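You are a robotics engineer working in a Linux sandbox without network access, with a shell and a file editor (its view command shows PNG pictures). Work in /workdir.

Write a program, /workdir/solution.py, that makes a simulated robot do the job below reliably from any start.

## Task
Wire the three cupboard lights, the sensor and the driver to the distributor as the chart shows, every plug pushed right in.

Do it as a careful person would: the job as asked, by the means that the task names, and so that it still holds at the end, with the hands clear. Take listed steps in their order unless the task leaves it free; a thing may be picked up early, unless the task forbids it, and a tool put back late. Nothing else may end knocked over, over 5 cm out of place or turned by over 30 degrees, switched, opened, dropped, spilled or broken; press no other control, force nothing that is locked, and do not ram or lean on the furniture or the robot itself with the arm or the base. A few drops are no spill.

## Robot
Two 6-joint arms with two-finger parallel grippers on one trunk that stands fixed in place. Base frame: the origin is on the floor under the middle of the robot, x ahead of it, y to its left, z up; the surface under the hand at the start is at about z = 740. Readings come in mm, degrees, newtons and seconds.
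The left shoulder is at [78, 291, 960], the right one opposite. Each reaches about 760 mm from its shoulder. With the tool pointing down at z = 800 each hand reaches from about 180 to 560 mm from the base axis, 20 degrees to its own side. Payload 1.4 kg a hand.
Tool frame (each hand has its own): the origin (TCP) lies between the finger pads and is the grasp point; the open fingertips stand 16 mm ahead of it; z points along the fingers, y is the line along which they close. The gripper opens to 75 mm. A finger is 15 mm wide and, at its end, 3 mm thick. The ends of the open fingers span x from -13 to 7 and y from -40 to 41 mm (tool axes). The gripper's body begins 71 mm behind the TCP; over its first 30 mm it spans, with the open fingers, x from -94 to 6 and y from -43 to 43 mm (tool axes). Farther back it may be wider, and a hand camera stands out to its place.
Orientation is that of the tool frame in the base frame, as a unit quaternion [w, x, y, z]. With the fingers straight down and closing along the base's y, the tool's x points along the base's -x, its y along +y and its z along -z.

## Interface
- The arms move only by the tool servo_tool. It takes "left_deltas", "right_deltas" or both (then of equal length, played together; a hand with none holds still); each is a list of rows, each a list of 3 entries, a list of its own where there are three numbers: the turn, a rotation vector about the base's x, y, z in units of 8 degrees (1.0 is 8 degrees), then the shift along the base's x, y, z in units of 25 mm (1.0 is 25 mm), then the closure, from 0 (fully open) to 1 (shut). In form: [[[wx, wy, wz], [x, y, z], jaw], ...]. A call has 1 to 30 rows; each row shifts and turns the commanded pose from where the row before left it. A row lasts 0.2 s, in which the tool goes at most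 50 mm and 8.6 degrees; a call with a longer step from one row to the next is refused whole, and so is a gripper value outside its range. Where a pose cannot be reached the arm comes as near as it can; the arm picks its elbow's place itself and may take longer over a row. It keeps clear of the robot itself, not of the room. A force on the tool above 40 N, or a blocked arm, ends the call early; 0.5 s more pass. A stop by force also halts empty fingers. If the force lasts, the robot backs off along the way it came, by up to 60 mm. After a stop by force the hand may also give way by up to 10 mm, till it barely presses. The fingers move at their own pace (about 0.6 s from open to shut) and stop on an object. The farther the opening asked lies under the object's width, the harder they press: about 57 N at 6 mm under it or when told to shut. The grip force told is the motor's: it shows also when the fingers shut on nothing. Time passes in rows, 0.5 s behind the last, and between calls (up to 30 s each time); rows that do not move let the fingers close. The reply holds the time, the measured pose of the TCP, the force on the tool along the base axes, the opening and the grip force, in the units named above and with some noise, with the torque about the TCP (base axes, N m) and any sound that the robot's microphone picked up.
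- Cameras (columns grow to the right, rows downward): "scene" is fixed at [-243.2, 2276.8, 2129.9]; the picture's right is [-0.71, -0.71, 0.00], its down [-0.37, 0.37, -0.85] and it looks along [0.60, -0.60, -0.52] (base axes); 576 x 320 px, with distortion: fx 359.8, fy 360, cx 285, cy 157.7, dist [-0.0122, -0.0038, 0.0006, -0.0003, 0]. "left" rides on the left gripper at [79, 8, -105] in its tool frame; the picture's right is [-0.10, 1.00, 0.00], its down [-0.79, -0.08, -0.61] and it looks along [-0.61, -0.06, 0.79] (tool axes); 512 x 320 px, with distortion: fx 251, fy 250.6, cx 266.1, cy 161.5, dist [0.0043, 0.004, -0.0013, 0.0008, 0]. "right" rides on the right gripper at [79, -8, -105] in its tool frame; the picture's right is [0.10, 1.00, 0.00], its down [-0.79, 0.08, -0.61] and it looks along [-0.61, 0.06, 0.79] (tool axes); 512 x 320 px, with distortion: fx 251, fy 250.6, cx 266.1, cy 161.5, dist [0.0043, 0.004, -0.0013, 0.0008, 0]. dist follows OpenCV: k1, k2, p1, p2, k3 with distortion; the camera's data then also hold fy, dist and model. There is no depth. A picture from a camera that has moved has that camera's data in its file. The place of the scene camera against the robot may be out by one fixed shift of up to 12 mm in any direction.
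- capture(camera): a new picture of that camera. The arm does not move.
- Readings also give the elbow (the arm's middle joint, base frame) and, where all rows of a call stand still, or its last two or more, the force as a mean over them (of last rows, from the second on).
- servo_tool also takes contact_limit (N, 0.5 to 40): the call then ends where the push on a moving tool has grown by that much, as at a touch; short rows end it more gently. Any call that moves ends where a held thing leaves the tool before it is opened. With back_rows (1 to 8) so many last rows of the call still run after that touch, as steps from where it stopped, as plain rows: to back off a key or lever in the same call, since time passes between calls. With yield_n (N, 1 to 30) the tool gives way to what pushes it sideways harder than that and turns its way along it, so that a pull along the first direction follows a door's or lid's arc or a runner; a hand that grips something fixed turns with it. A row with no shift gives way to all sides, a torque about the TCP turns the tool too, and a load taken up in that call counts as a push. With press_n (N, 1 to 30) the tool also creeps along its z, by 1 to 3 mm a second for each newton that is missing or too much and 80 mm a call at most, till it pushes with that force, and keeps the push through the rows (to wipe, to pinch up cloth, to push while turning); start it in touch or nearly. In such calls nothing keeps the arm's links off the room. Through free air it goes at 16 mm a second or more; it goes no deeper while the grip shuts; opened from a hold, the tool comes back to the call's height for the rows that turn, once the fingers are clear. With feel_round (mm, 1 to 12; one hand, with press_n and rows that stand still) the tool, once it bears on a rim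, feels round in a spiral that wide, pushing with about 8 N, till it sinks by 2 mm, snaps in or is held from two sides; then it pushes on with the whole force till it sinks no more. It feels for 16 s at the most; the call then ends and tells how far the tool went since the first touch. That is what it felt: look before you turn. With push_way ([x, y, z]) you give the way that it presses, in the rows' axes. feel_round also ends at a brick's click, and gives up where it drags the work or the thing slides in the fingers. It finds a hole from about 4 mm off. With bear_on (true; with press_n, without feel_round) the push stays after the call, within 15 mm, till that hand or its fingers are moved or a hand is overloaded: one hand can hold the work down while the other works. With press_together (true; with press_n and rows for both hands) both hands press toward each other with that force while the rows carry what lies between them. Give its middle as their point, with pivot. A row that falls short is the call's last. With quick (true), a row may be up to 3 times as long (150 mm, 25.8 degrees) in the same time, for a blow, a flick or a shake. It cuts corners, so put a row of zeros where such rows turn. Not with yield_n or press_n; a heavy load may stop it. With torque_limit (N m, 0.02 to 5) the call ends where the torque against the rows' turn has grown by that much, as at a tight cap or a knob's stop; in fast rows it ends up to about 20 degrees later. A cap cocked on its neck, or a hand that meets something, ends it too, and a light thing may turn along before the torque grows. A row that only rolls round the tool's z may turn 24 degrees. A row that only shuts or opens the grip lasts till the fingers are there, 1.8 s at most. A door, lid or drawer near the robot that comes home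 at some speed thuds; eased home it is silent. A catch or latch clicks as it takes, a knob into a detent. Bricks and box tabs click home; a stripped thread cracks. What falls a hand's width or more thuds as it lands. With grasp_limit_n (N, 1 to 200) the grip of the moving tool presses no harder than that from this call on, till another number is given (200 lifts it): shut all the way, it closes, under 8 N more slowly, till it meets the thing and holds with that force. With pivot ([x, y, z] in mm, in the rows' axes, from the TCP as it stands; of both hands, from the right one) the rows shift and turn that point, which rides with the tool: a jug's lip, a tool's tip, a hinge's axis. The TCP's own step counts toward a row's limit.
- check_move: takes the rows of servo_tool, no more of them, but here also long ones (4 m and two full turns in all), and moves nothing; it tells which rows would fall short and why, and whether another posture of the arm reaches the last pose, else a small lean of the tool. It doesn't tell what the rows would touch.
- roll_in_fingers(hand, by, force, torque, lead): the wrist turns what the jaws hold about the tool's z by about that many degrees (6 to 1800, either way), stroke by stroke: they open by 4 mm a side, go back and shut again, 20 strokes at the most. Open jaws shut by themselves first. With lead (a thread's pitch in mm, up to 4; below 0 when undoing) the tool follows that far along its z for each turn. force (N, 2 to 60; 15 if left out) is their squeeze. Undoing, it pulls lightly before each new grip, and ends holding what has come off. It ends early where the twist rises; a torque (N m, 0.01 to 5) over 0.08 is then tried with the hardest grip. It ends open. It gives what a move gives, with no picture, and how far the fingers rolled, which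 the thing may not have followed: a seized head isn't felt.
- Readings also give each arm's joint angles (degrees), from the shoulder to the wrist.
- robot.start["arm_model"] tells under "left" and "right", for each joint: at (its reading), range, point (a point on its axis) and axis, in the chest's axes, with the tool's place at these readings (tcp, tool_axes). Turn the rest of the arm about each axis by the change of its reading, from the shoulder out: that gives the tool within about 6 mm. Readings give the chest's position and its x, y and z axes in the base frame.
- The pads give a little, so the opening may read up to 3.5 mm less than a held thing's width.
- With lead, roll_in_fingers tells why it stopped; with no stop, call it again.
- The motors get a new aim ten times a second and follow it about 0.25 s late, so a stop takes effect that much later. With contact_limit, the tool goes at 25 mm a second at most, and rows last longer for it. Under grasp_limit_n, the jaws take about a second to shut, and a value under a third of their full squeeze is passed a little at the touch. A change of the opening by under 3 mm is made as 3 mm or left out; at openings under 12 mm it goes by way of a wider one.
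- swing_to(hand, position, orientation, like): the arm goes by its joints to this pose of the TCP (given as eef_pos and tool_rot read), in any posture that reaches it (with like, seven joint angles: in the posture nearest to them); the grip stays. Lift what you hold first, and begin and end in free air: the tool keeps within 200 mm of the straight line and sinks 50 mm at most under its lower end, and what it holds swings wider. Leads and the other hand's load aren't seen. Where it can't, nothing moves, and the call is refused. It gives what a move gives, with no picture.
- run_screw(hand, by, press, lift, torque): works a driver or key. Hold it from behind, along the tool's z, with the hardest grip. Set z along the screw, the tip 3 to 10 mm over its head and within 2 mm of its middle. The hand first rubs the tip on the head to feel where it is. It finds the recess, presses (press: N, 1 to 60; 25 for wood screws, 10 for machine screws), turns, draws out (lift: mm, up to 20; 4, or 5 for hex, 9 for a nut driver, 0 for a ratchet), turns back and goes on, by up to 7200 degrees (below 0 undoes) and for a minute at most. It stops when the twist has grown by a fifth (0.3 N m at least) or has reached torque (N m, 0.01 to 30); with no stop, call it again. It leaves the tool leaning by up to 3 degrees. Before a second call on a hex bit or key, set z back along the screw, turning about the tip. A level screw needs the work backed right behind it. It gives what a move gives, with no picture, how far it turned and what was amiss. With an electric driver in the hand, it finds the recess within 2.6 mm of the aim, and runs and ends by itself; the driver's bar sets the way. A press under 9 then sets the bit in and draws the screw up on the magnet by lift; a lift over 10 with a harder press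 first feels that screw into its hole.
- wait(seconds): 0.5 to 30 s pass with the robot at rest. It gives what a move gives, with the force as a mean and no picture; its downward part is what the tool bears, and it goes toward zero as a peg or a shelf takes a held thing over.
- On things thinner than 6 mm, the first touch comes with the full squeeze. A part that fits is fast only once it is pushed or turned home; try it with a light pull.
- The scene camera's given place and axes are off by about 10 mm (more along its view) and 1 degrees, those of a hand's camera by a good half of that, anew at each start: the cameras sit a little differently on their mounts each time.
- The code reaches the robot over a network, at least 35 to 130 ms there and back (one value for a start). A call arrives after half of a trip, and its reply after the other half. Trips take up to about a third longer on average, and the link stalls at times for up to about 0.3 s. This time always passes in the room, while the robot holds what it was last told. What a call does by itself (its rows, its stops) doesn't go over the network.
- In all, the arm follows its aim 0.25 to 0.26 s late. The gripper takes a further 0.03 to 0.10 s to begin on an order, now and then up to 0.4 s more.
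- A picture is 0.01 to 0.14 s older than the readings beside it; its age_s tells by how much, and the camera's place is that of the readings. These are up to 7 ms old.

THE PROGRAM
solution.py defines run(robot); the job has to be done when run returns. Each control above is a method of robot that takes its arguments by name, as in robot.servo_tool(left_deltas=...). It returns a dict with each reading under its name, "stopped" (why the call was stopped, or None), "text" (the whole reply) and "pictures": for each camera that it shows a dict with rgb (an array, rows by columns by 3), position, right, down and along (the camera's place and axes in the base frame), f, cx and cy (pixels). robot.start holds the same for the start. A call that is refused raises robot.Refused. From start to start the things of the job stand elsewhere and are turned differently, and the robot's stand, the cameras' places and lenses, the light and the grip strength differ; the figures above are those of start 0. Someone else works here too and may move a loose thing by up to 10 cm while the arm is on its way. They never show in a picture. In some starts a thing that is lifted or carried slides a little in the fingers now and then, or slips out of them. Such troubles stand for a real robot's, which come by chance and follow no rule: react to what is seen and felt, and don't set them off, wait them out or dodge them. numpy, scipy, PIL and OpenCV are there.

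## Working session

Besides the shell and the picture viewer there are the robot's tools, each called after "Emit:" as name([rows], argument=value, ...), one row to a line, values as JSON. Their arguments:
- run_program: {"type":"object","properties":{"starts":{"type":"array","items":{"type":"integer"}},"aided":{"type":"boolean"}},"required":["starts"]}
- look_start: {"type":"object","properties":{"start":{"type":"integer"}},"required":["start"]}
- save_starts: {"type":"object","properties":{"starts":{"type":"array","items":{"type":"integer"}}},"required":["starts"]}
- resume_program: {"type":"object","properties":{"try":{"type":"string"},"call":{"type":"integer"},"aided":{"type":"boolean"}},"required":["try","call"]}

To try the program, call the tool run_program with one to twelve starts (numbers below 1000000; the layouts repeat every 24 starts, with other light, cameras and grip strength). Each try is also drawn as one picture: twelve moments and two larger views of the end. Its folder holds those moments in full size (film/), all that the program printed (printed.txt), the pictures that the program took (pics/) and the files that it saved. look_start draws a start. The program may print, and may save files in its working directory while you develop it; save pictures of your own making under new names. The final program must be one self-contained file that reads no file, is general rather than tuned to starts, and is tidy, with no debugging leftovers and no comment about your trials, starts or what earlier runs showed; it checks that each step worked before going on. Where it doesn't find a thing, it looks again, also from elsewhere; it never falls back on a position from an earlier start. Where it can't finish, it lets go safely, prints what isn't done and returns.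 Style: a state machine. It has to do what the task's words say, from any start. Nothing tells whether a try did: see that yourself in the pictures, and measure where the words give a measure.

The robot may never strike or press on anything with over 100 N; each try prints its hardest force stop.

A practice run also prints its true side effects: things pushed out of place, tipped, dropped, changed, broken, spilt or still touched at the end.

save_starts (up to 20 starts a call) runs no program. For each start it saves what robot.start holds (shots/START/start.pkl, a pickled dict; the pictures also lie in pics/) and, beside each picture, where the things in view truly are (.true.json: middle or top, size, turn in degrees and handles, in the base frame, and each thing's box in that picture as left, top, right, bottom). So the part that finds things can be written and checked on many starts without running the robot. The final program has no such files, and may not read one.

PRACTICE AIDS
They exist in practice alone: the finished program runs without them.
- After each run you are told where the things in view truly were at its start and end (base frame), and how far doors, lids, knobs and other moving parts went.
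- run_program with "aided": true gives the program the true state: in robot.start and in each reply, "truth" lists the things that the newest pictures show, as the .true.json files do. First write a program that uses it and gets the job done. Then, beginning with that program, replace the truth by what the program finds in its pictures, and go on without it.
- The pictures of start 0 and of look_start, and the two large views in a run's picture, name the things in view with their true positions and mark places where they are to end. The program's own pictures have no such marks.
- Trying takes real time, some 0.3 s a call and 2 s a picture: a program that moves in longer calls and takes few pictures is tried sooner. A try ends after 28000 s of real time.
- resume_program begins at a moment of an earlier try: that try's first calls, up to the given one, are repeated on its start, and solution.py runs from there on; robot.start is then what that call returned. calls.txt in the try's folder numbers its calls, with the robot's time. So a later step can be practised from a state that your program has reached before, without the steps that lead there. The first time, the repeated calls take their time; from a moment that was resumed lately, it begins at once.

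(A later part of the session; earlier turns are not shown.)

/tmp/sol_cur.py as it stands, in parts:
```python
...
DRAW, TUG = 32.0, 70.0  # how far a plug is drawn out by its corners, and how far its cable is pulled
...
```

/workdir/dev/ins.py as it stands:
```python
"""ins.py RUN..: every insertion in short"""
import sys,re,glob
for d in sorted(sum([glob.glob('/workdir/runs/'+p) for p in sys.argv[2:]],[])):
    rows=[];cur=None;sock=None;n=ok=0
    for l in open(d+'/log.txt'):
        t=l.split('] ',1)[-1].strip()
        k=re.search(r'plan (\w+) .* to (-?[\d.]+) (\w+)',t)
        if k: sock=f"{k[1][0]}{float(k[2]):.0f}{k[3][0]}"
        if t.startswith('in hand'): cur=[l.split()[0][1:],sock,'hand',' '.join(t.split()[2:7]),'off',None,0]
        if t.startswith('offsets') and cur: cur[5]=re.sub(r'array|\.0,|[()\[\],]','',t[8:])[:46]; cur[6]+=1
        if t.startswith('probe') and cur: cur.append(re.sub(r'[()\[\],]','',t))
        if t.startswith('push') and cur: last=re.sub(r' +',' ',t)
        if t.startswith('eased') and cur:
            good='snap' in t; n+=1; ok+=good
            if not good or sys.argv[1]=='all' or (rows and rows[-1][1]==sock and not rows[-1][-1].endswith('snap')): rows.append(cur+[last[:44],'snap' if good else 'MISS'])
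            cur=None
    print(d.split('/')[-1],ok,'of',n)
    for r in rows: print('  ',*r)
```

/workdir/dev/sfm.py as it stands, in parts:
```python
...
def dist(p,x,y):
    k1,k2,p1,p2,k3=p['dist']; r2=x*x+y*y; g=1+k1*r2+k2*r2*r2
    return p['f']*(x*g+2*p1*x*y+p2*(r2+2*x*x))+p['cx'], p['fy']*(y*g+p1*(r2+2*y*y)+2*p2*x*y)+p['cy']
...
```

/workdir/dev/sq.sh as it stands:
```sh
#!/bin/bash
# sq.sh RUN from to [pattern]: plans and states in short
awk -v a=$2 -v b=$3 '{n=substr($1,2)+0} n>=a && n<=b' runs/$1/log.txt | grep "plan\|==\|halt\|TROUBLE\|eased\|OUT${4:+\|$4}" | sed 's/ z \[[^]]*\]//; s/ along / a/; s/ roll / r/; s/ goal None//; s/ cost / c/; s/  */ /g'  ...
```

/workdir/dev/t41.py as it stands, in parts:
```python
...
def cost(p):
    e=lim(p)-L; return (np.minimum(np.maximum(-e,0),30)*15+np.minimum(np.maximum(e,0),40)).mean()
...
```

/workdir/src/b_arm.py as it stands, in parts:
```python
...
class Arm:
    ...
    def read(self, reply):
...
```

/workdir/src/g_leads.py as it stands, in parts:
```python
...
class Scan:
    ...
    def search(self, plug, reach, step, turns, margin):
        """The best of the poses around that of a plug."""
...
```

```bash
cd /workdir && dev/sq.sh 041_start253 330 810 | cut -c1-170 | grep -i "red\|TROUBLE\|VERIFY\|RESEAT"; tail -32 runs/041_start253/log.txt | cut -c1-160 | grep -v settle; python3 dev/fpic.py 041_start253 450 -60 280 810 1 3 12
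```

```text
[625 1056s] TROUBLE PICK something lies under the fingers > RECOVER > SCAN > CHOOSE
[654 1098s] TROUBLE PICK something lies under the fingers > RECOVER > SCAN > CHOOSE
[735 1230s] plan red [-175. -114.] 174 to -80.0 left c2.7 rev PICK a-3 r0.0 goal ([-186.0, -43.0], 140) > INSPECT
[738 1239s] plan red [-177. -116.] 172 to -80.0 left c2.6 rev PICK a-3 r0.0 goal ([-186.0, -44.0], 136) > PICK > LAY > CHOOSE
[751 1264s] plan red [-185. -43.] 136 to -80.0 right c0.3 PICK a-3 r0 > INSPECT
[755 1274s] plan red [-181. -45.] 134 to -80.0 right c0.3 PICK a-3 r0 > PICK > GAUGE > INSERT
[781 1325s] eased [ 2.77 -1.12 -0.51] [-4.1 -1.9 1.4] 12.0 snap > VERIFY > FINISH
[762 1286s] == GAUGE
[766 1294s] in hand -1.0 -0.16 -2.5 1.87 12.0 | -9.638133432349035 0.0 13.551923523314297 -0.8991870884935312 -0.0 0.43756437227741274 0.0 1.0 0.0 -0.4375643722
[766 1294s] == INSERT
[768 1299s] offsets [(16.0, array([-0.5,  0.8])), (-80.0, array([-0.1,  0.8]))]
[772 1304s] probe [0.0, 1.2] (0.0, 0)
[774 1308s]   push 1.5 [ 9.66 -1.13  0.21] [-5.7 -2.6  1.5] 
[774 1308s]   shove 4
[775 1310s]   push 4 [ 7.8  -0.8  -0.19] [-3.1  1.2  1.4] 
[775 1310s]   shove 7
[776 1311s]   push 7 [ 7.02 -0.99 -0.11] [-9.2 -1.   2.4] 
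[776 1311s]   shove 10
[777 1314s]   push 10 [ 4.99 -1.1   0.06] [-15.1  -2.6  -0.3] 
[777 1314s]   shove 13
[778 1318s]   push 10.0 [ 3.72 -1.36 -0.09] [-13.3  -1.5   3.2] 
[778 1318s]   shove 16
[779 1323s]   push 10.0 [ 3.41 -1.22 -0.57] [-15.   -1.2   1.6] snap
[781 1325s]   eased [ 2.77 -1.12 -0.51] [-4.1 -1.9  1.4] 12.0 snap
[783 1329s] == VERIFY
[786 1335s] in socket white 297.0 -1.5 0.97
[788 1337s] in socket white 213.0 -1.5 0.96
[790 1338s] in socket black 139.0 -1.0 0.96
[792 1340s] in socket black 80.0 -1.0 0.94
[794 1342s] in socket white 48.0 -2.5 0.88
[796 1343s] in socket white -16.0 -2.0 0.92
[800 1352s] in socket white -48.0 -2.5 0.93
[803 1354s] in socket red -80.0 1.5 0.83
[806 1357s] in socket white -223.0 0.0 0.96
[806 1357s] == FINISH
[807 1360s] cpu 91.798621566 peak MB 349
68 ['284', '286', '288', '314', '316', '318', '320', '331', '333', '335', '366', '368', '370', '372', '388', '396', '398', '400', '419', '421', '423', '425', '459', '461', '463', '465', '518', '520', '522', '524', '565', '567', '569', '571', '574', '583', '585', '587', '612', '614', '616', '618', '621', '638', '640', '642', '644', '647', '664', '667', '669', '671', '693', '703', '726', '729', '731', '733', '738', '764', '766', '768', '792', '794', '796', '800', '803', '806']
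```

View /workdir/view/a.png

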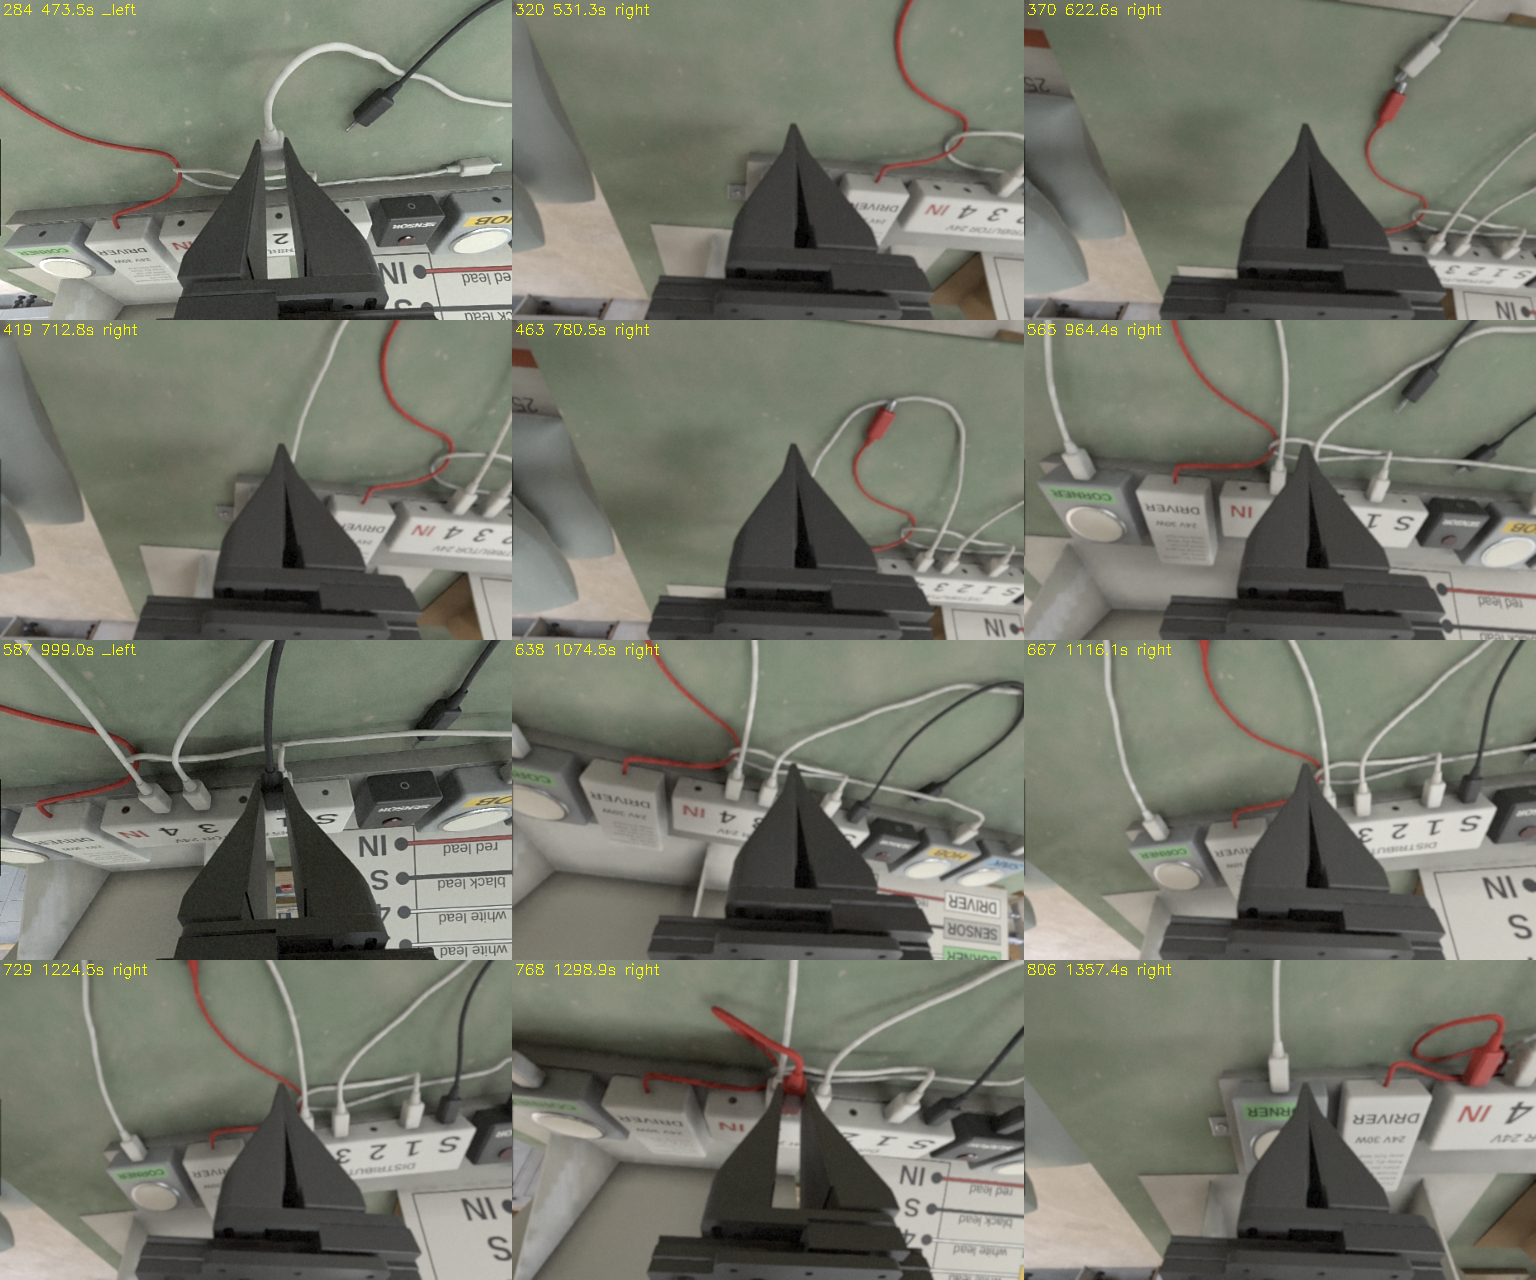

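```bash
cd /workdir && dev/sq.sh 041_start253 60 300 | grep -v eased | cut -c1-170; grep "cable\|scan white" runs/041_start253/log.txt | head -5 | cut -c1-330; python3 dev/fpic.py 041_start253 450 -130 60 200 1 3 9
```

```text
[67 92s] == CHART > SCAN > CHOOSE
[88 119s] plan black [-30. -49.] -85 to 80.0 left c2.2 PICK a-3 r0.0 goal ([-66.0, 110.0], -5) > INSPECT
[91 128s] plan black [-27. -49.] -90 to 80.0 left c2.3 PICK a-3 r0.0 goal ([-66.0, 110.0], 5) > PICK > LAY > SCAN > CHOOSE
[120 177s] plan white [ -26. -226.] -92 to 48.0 left c8.3 TUG a-184 r0.0 goal ([-96.0, -104.0], -92) > TUG > SCAN > CHOOSE
[147 226s] plan white [ -25. -225.] -93 to 48.0 right c8.3 rev TUG a-137 r0.0 goal ([-95.0, -104.0], -93) > TUG > SCAN > CHOOSE
[173 273s] plan white [ -26. -224.] -90 to 48.0 left c9.8 TUG a-161 r0.0 goal ([-96.0, -103.0], -90) > TUG > SCAN > CHOOSE
[200 320s] plan white [ -25. -222.] -92 to 48.0 right c9.2 rev TUG a-113 r0.0 goal ([-95.0, -100.0], -92) > TUG > SCAN > CHOOSE
[227 368s] plan white [ -25. -219.] -90 to 48.0 right c14.2 PICK a-3 r0 > INSPECT
[231 377s] plan white [ -25. -219.] -88 to 48.0 right c13.4 PICK a-3 r0 > PICK > GAUGE > INSERT
[274 451s] plan white [-143. -69.] -105 to -16.0 left c0.2 PICK a-3 r0 > INSPECT
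[276 458s] plan white [-142. -69.] -105 to -16.0 left c0.2 PICK a-3 r0 > PICK > GAUGE > INSERT
[88 119s] scan white 6 [([-197.0, 339.0], 88, 2.0, 1.3), ([-28.0, 392.0], 76, 1.9, 1.4), ([-206.0, -135.0], -93, 1.8, 1.6), ([-15.0, 249.0], 88, 1.8, 0.9), ([-143.0, -69.0], -105, 1.7, 1.3), ([-26.0, -225.0], -91, 1.2, 0.9)]
[120 177s] scan white 6 [([-27.0, 391.0], 75, 1.9, 1.3), ([-15.0, 249.0], 88, 1.9, 1.0), ([-197.0, 339.0], 88, 1.9, 1.3), ([-206.0, -135.0], -94, 1.7, 1.4), ([-143.0, -69.0], -105, 1.7, 1.3), ([-26.0, -226.0], -92, 1.2, 0.9)]
[120 177s]    cable [([-20.0, -42.0], -91, 0.9), ([-23.0, -185.0], -91, 0.9), ([-17.0, -65.0], -81, 0.6), ([-21.0, -137.0], -101, 0.5), ([-24.0, -161.0], -91, 0.5), ([-18.0, -89.0], -91, 0.5), ([-17.0, -113.0], -91, 0.5)]
[147 226s] scan white 6 [([-197.0, 339.0], 88, 1.9, 1.5), ([-27.0, 391.0], 75, 1.9, 1.3), ([-15.0, 249.0], 88, 1.8, 0.9), ([-206.0, -135.0], -93, 1.8, 1.5), ([-143.0, -69.0], -105, 1.7, 1.3), ([-25.0, -225.0], -93, 1.2, 1.0)]
[147 226s]    cable [([-23.0, -184.0], -91, 0.9), ([-22.0, -41.0], -91, 0.8), ([-18.0, -65.0], -81, 0.6), ([-22.0, -136.0], -101, 0.6), ([-24.0, -160.0], -91, 0.5), ([-19.0, -89.0], -91, 0.5), ([-18.0, -113.0], -91, 0.5)]
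21 ['82', '84', '86', '88', '91', '114', '116', '118', '120', '141', '143', '145', '147', '158', '160', '162', '164', '194', '196', '198', '200']
```

View /workdir/view/a.png

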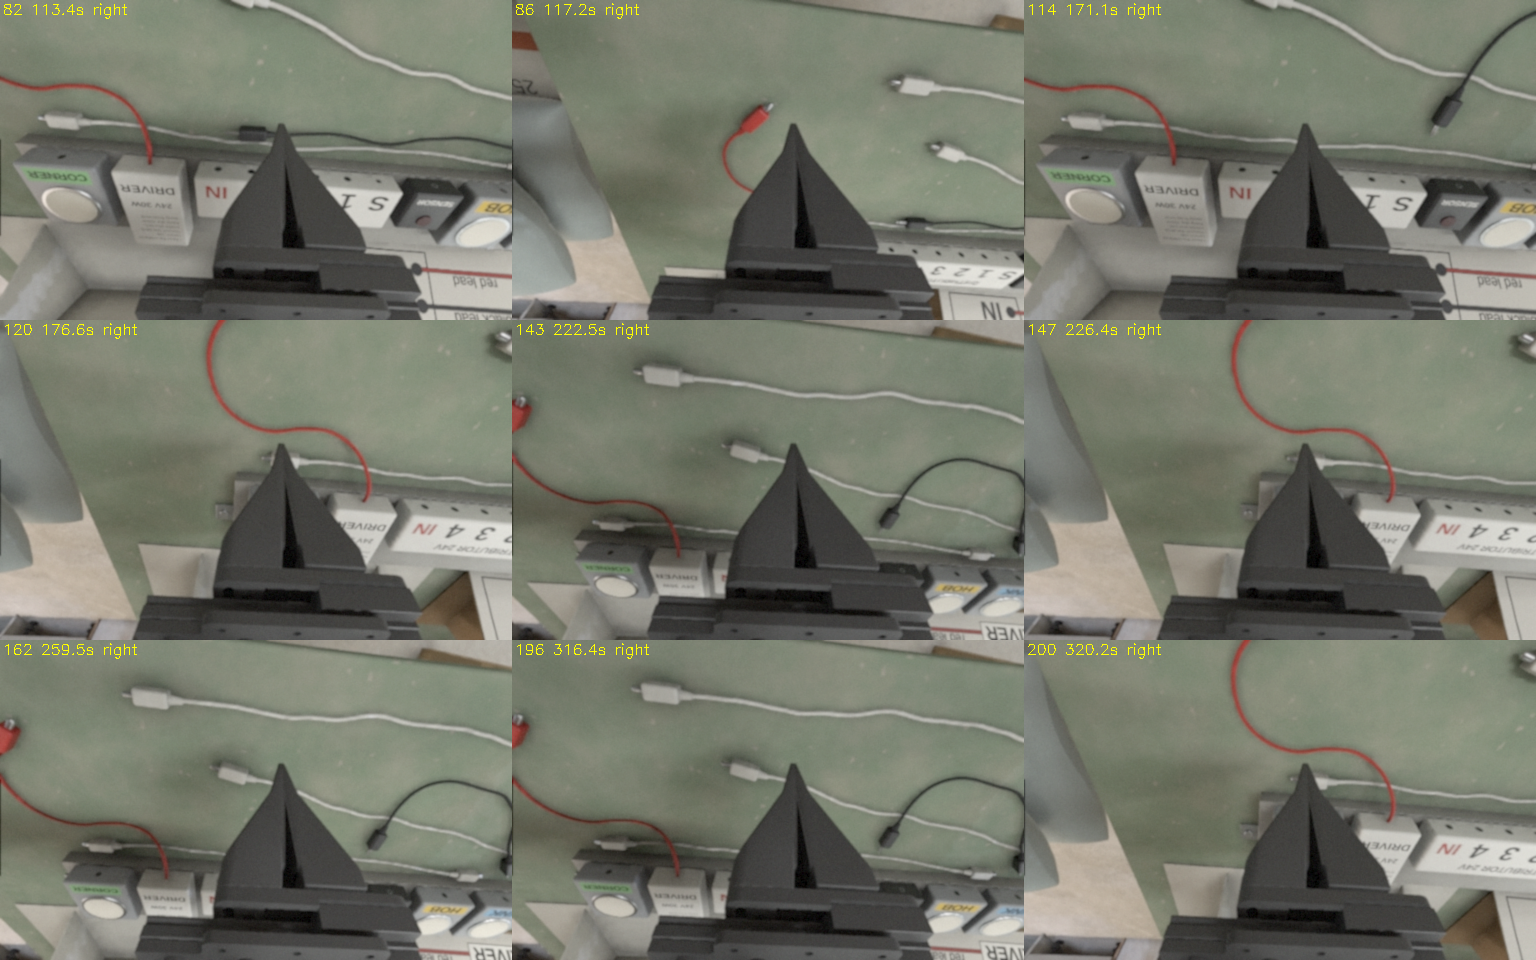

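```bash
cd /workdir && cat > dev/tugs.py <<'E'
"""every tug: its readings and how far the plug went"""
import sys,re,glob,ast,math
for d in sorted(sum([glob.glob('/workdir/runs/'+p) for p in sys.argv[1:]],[])):
    L=open(d+'/log.txt').read().split('\n')
    for i,l in enumerate(L):
        if not l.endswith('== TUG'): continue
        p=next((x for x in L[i::-1] if ' plan ' in x),None)
        if not p: continue
        k=re.search(r'plan (\w+) \[([^\]]*)\].* (left|right) cost.* z \[([^\]]*)\] (rev)?.*along (-?\d+)',p); pos=[float(x) for x in k[2].split()]; z=[float(x) for x in k[4].split()]
        j=next((j for j in range(i+1,len(L)) if '==' in L[j]),len(L)); seg=L[i:j]
        down=next((x.split('down')[1] for x in seg if ' down' in x),''); shut=next((x.split('shut')[1] for x in seg if ' shut' in x),'')
        s=next((x for x in L[j:] if 'scan '+k[1] in x),None); went=min([math.dist(pos,q[0]) for q in ast.literal_eval(s[s.index('[(') if '[(' in s else -2:])]+[999]) if s else -1
        g=re.findall(r'-?\d+\.?\d*',shut); dn=re.findall(r'-?\d+\.?\d*',down)
        print(d[-3:],l.split()[0][1:],k[1][0],k[3][0],'tilt',round(math.degrees(math.acos(-z[2]))),'a',k[6],'down z',dn[2:3],'fz',dn[5:6],'shut z',g[2:3],'gap',g[6:7],'fz',g[9:10],'WENT' if went>20 else 'stayed',round(went),'T'*any('TROUBLE' in x for x in seg))
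E
python3 dev/tugs.py '032_*' '033_*' '040_*' '041_*' | sed "s/[]['\"]//g"
```

```text
203 266 w r tilt 42 a -82 down z 1.33 fz 2.5 shut z 0.15 gap 0.0 fz 1.8 stayed 0 T
203 304 w r tilt 42 a -59 down z -0.27 fz 2.5 shut z -0.18 gap 0.4 fz 1.8 WENT 68 
203 458 b r tilt 42 a -126 down z 1.06 fz 1.1 shut z 0.15 gap 1.6 fz 0.1 WENT 70 
209 505 b l tilt 11 a -104 down z -0.46 fz 2.3 shut z -0.39 gap 2.5 fz 2.4 WENT 22 
209 531 b l tilt 11 a -80 down z 0.06 fz 0.9 shut z -0.61 gap 2.5 fz 2.4 stayed 12 
220 173 w r tilt 30 a -89 down z 2.07 fz 2.9 shut z 1.71 gap 0.3 fz 3.2 WENT 114 
220 724 r r tilt 11 a -57 down z 3.65 fz 3.1 shut z 3.09 gap 0.8 fz 5.4 stayed 2 
227 402 b r tilt 42 a -116 down z 2.38 fz 1.3 shut z -0.76 gap 2.2 fz 2.8 WENT 136 
229 120 w r tilt 27 a -136 down z 1.92 fz 2.6 shut z 0.46 gap 0.0 fz 2.6 stayed 1 T
229 148 w l tilt 30 a -184 down z 2.63 fz 1.1 shut z 0.95 gap 0.0 fz 2.8 stayed 2 T
229 174 w l tilt 42 a -160 down z 0.8 fz 1.7 shut z 0.95 gap 0.7 fz 1.6 WENT 123 
232 210 w l tilt 30 a -88 down z -0.19 fz 2.5 shut z -0.1 gap 0.0 fz 1.4 stayed 1 T
232 236 w r tilt 30 a -112 down z 0.04 fz 2.5 shut z 0.8 gap 0.0 fz 2.2 stayed 6 T
232 261 w r tilt 42 a -133 down z 1.03 fz 0.9 shut z 0.07 gap 0.0 fz 0.9 WENT 166 T
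236 170 w l tilt 30 a -65 down z 0.63 fz 2.3 shut z 0.79 gap 0.0 fz 2.3 WENT 163 T
237 84 b l tilt 42 a -55 down z 1.23 fz 1.5 shut z 0.29 gap 0.0 fz 0.8 stayed 1 T
237 111 b r tilt 30 a -83 down z 0.65 fz 2.5 shut z 0.71 gap 0.3 fz 2.8 WENT 137 
239 154 w l tilt 30 a -160 down z 0.96 fz 2.1 shut z 1.2 gap 0.0 fz 3.1 stayed 0 T
239 183 w r tilt 27 a -41 down z 2.64 fz 3.3 shut z 0.54 gap 0.5 fz 5.7 WENT 82 
239 213 w l tilt 42 a -113 down z 0.88 fz 3.3 shut z 0.85 gap 1.0 fz 1.2 WENT 137 
275 115 w r tilt 42 a -160 down z 0.94 fz 1.7 shut z 0.85 gap 0.0 fz 1.7 WENT 81 
275 201 w r tilt 11 a -160 down z 0.4 fz 1.2 shut z 0.15 gap 2.2 fz 1.2 WENT 137 
275 223 w r tilt 30 a -65 down z 0.69 fz 2.9 shut z 0.43 gap 0.0 fz 3.1 WENT 58 
275 489 b r tilt 42 a -88 down z 4.62 fz 1.6 shut z 0.53 gap 0.0 fz 4.7 WENT 142 
299 106 w r tilt 42 a -161 down z 1.76 fz 2. shut z 0.75 gap 0.0 fz 1.7 WENT 82 
299 189 w r tilt 11 a -174 down z 0.66 fz 1.5 shut z 0.26 gap 2.0 fz 1.3 WENT 120 
299 371 w r tilt 42 a -64 down z 2.07 fz 1.9 shut z 0.42 gap 0.0 fz 0.7 WENT 65 
299 561 b r tilt 42 a -85 down z 1.32 fz 1.9 shut z 0.68 gap 2.0 fz 1.2 WENT 134 
299 748 b r tilt 30 a -99 down z 3.08 fz 1. shut z 0.38 gap 2.4 fz 1.2 stayed 9 
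299 774 b r tilt 30 a -49 down z 1.1 fz 1.6 shut z 0.26 gap 0.3 fz 0.2 stayed 10 
299 799 b r tilt 30 a -128 down z 0.27 fz 1.4 shut z 0.27 gap 0.7 fz 1.4 WENT 47 
299 875 b r tilt 30 a -89 down z 2.29 fz 1.6 shut z 0.06 gap 0.0 fz 4.4 WENT 52 
299 1066 r r tilt 42 a -34 down z  fz  shut z  gap  fz  stayed 4 T
323 109 w r tilt 42 a -160 down z 1.66 fz 0.4 shut z 1.52 gap 0.7 fz 0.5 WENT 81 
323 198 w r tilt 11 a -174 down z 2.01 fz 4.9 shut z 1.83 gap 2.2 fz 2.7 WENT 133 
323 464 b r tilt 30 a -145 down z 1.63 fz 1.6 shut z 1.3 gap 2.4 fz 0.6 WENT 134 
347 108 w r tilt 42 a -160 down z 2.27 fz 0.4 shut z 1.49 gap 0.0 fz 0.3 WENT 82 
347 198 w r tilt 11 a -135 down z 1.78 fz 5.4 shut z 1.51 gap 2.2 fz 3.8 WENT 113 
347 223 w r tilt 42 a -65 down z 1.5 fz 1.9 shut z 1.38 gap 0.0 fz 0.9 WENT 79 
347 251 w r tilt 11 a -65 down z 1.41 fz 2.8 shut z 1.11 gap 1.9 fz 3.4 WENT 83 
347 318 w r tilt 11 a -106 down z 1.3 fz 2.5 shut z 0.89 gap 1.9 fz 3.9 WENT 100 
347 932 b r tilt 42 a -169 down z 1.18 fz 3. shut z 1.27 gap 0.4 fz 0.9 WENT 132 
347 961 b r tilt 42 a -40 down z 2.66 fz 0.9 shut z 1.47 gap 1.2 fz 0.9 WENT 136 
347 992 w r tilt 11 a -89 down z 1.42 fz 1.7 shut z 1.09 gap 2.6 fz 2.9 WENT 64 
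347 1206 b r tilt 30 a -99 down z 2.38 fz 0.8 shut z 1.46 gap 2.0 fz 2.5 WENT 43 T
347 1260 b r tilt 42 a -67 down z 1.51 fz 1.4 shut z 1.46 gap 1.3 fz 3.4 WENT 135 
253 120 w l tilt 27 a -184 down z -0.28 fz 1.4 shut z 0.38 gap 0.0 fz 2.9 stayed 1 
253 147 w r tilt 27 a -137 down z 1.71 fz 1.4 shut z 0.82 gap 0.0 fz 2.9 stayed 1 
253 173 w l tilt 27 a -161 down z 1.08 fz 1.2 shut z -0.03 gap 0.0 fz 2.2 stayed 2 
253 200 w r tilt 27 a -113 down z 0.83 fz 2.7 shut z 0.64 gap 0.0 fz 3.2 stayed 3 
371 531 b r tilt 42 a -105 down z 2.39 fz 1.3 shut z 1.62 gap 1.4 fz 1.3 WENT 136 
371 1039 r r tilt 11 a -55 down z 2.9 fz 3.5 shut z 1.24 gap 0.0 fz 6.4 stayed 13 
371 1064 r r tilt 30 a -38 down z 1.58 fz 4.9 shut z 1.23 gap 1.6 fz 10.3 WENT 33 
395 293 w r tilt 42 a -65 down z 2.25 fz 2.3 shut z 1.87 gap 0.0 fz 0.6 stayed 10 
395 322 w r tilt 11 a -184 down z 1.59 fz 1.1 shut z 0.69 gap 1.5 fz 1. WENT 73 
395 462 w r tilt 11 a -218 down z 0.56 fz 0.9 shut z 0.11 gap 1.9 fz 0.7 WENT 25 
395 486 w r tilt 11 a -113 down z -0.29 fz 0.6 shut z -0.35 gap 1.9 fz 1.7 WENT 59 
395 558 w r tilt 30 a -89 down z -0.94 fz 4.8 shut z 0.98 gap 0.0 fz 0.3 WENT 52 
395 630 b r tilt 42 a -112 down z 0.3 fz 0.2 shut z -0.06 gap 0.0 fz 1.1 WENT 138 
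395 731 w r tilt 42 a -172 down z 2.33 fz 1.1 shut z 0.36 gap 0.0 fz 1.3 WENT 51 
395 757 w r tilt 27 a -110 down z -0.55 fz 2. shut z -0.63 gap 0.0 fz 1.2 WENT 63 
395 782 w r tilt 11 a -178 down z 0.53 fz 0.8 shut z -0.19 gap 1.9 fz 1.4 WENT 200 
395 924 w r tilt 30 a -159 down z 4.03 fz 1.8 shut z 2.11 gap 1.1 fz 0.1 stayed 1 
395 951 w r tilt 11 a -184 down z 0.19 fz 2.7 shut z -0.14 gap 1.9 fz 0.6 WENT 43 
395 1095 b r tilt 42 a -57 down z -1.08 fz 1.5 shut z 0.41 gap 0.0 fz 0.3 WENT 68 
419 286 w r tilt 42 a -84 down z 6.9 fz 0.7 shut z 1.23 gap 0.0 fz 1.1 stayed 1 
419 477 b r tilt 42 a -109 down z 1.6 fz 1. shut z 1.18 gap 1.0 fz 0.5 WENT 128 
419 784 b r tilt 42 a -101 down z 0.96 fz 1. shut z 0.43 gap 1.0 fz 1.3 stayed 6 
419 828 b r tilt 11 a -72 down z 0.76 fz 1.4 shut z 0.04 gap 1.4 fz 0.6 WENT 64 
443 378 b r tilt 42 a -141 down z 1.13 fz 3. shut z 1. gap 1.5 fz 0.7 WENT 131 
443 589 b r tilt 11 a -47 down z 2.26 fz 1.1 shut z 0.86 gap 2.6 fz 4.5 WENT 50 
```

```bash
cd /workdir; awk '{n=substr($1,2)+0} n>=700 && n<=760' runs/041_start443/log.txt | grep -v "settle\|shove\|scan\|margin" | cut -c1-130; grep "in socket" runs/041_start443/log.txt | tail -9 | cut -c1-60 | tr '\n' ';'; G=0.7 python3 dev/pic.py 041_start443 1 3 628-636 700-712 1050-1072
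```

```text
[701 1340s] down [1.35 1.11 0.17] [2.8 0.6 0.2]
[702 1342s] shut [ 0.08  1.65 -0.77] [ 0.09 -0.52 -0.24] 12.2 [0.5 0.3 2.8]
[703 1344s] == GAUGE
[707 1350s] in hand 0.0 0.0 0.0 1.38 12.2 | -9.495225269680299 0.0 12.945505952405233 -0.8984068619604747 0.0 0.4391641041596324 0
[707 1350s] == INSERT
[709 1354s] offsets [(80.0, array([0. , 1.9])), (16.0, array([-0.2,  2.3]))]
[716 1364s] probe [0.0, 1.5] (0.0, 0)
[718 1368s]   push 1.5 [11.55  0.43 -2.27] [-5.4  0.7  0.1] 
[719 1369s]   push 4 [10.27  0.08 -2.44] [ 0.8  3.2 -0.3] 
[720 1370s]   push 7 [ 9.62 -0.26 -2.02] [-3.6  4.6 -1.5] 
[721 1373s]   push 10 [ 5.81 -1.05 -1.62] [-10.8   5.9  -1.5] 
[722 1376s]   push 10.0 [ 4.43 -1.06 -2.02] [-11.4   6.2  -1.2] 
[723 1381s]   push 10.0 [ 3.07 -0.91 -2.43] [-9.7  6.6 -0.5] 
[724 1384s]   push 10.0 [ 2.28 -1.01 -3.13] [-8.8  7.7 -0.6] 
[725 1389s]   push 10.0 [ 1.51 -0.74 -3.4 ] [-6.5  7.2 -1.3] 
[726 1394s]   push 10.0 [ 0.49 -0.65 -3.06] [-8.7  7.6  0. ] 
[729 1402s]   eased [-0.58 -0.06 -3.71] [-3.1  0.3 -0.4] 12.2 
[730 1404s]   pull 0.0 [-2.25  1.29 -0.32] [ 7.4 -2.7 -4. ]
[731 1405s]   pull 5.0 [-4.85  0.28 -0.59] [ 2.9 -5.5 -1.3]
[732 1407s]   pull 9.0 [-6.79  0.96 -0.81] [ 9.9 -6.8 -2.1]
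[733 1408s]   pull 13.0 [-9.21  1.6  -1.51] [ 13.5 -10.3  -0.1]
[736 1414s] == VERIFY
[738 1415s] in socket black 80.0 4.5 0.86
[738 1415s] == RESEAT
[745 1425s] down [1.22 1.42 3.16] [-2.3 -1.2  1. ]
[747 1428s] shut [ 0.04  0.38 -1.43] [0.02 0.11 0.34] 12.2 [-4.2 -0.7  1. ]
[749 1430s]   push 1.5 [4.88 0.48 0.17] [-4.8  0.1 -0.2] 
[750 1431s]   push 4 [ 5.18  0.13 -0.02] [-1.7  2.4 -1. ] 
[751 1432s]   push 7 [ 4.8  -0.29  0.32] [-6.6  4.   1. ] 
[752 1435s]   push 10 [ 4.55 -0.69  0.82] [-11.6   7.1  -0.9] 
[753 1438s]   push 10.0 [ 4.04 -0.74  1.04] [-7.8  7.6 -1.1] 
[754 1443s]   push 10.0 [ 3.65 -0.76  1.33] [-6.3  7.1 -0.7] 
[755 1446s]   push 10.0 [ 3.25 -0.61  1.09] [-8.4  7.8 -1.2] 
[756 1451s]   push 10.0 [ 2.71 -0.88  0.94] [-11.8   7.2  -0.8] 
[757 1456s]   push 10.0 [ 1.55 -0.85  1.84] [-8.3  7.4 -1.1] 
[760 1463s]   eased [1.37 0.54 1.73] [ 0.8  1.1 -1. ] 12.2 snap
[1016 1918s] in socket black 80.0 -3.5 0.78;[1052 1980s] in socket white 213.0 -10.0 0.73;[1054 1982s] in socket black 139.0 -10.0 0.85;[1056 1984s] in socket black 80.0 -5.5 0.79;[1059 1987s] in socket white 48.0 -2.0 0.82;[1062 1990s] in socket white -16.0 1.0 0.97;[1065 1992s] in socket white -48.0 0.5 0.97;[1068 1995s] in socket red -80.0 0.0 0.98;[1071 1998s] in socket white -223.0 0.0 0.96;
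```

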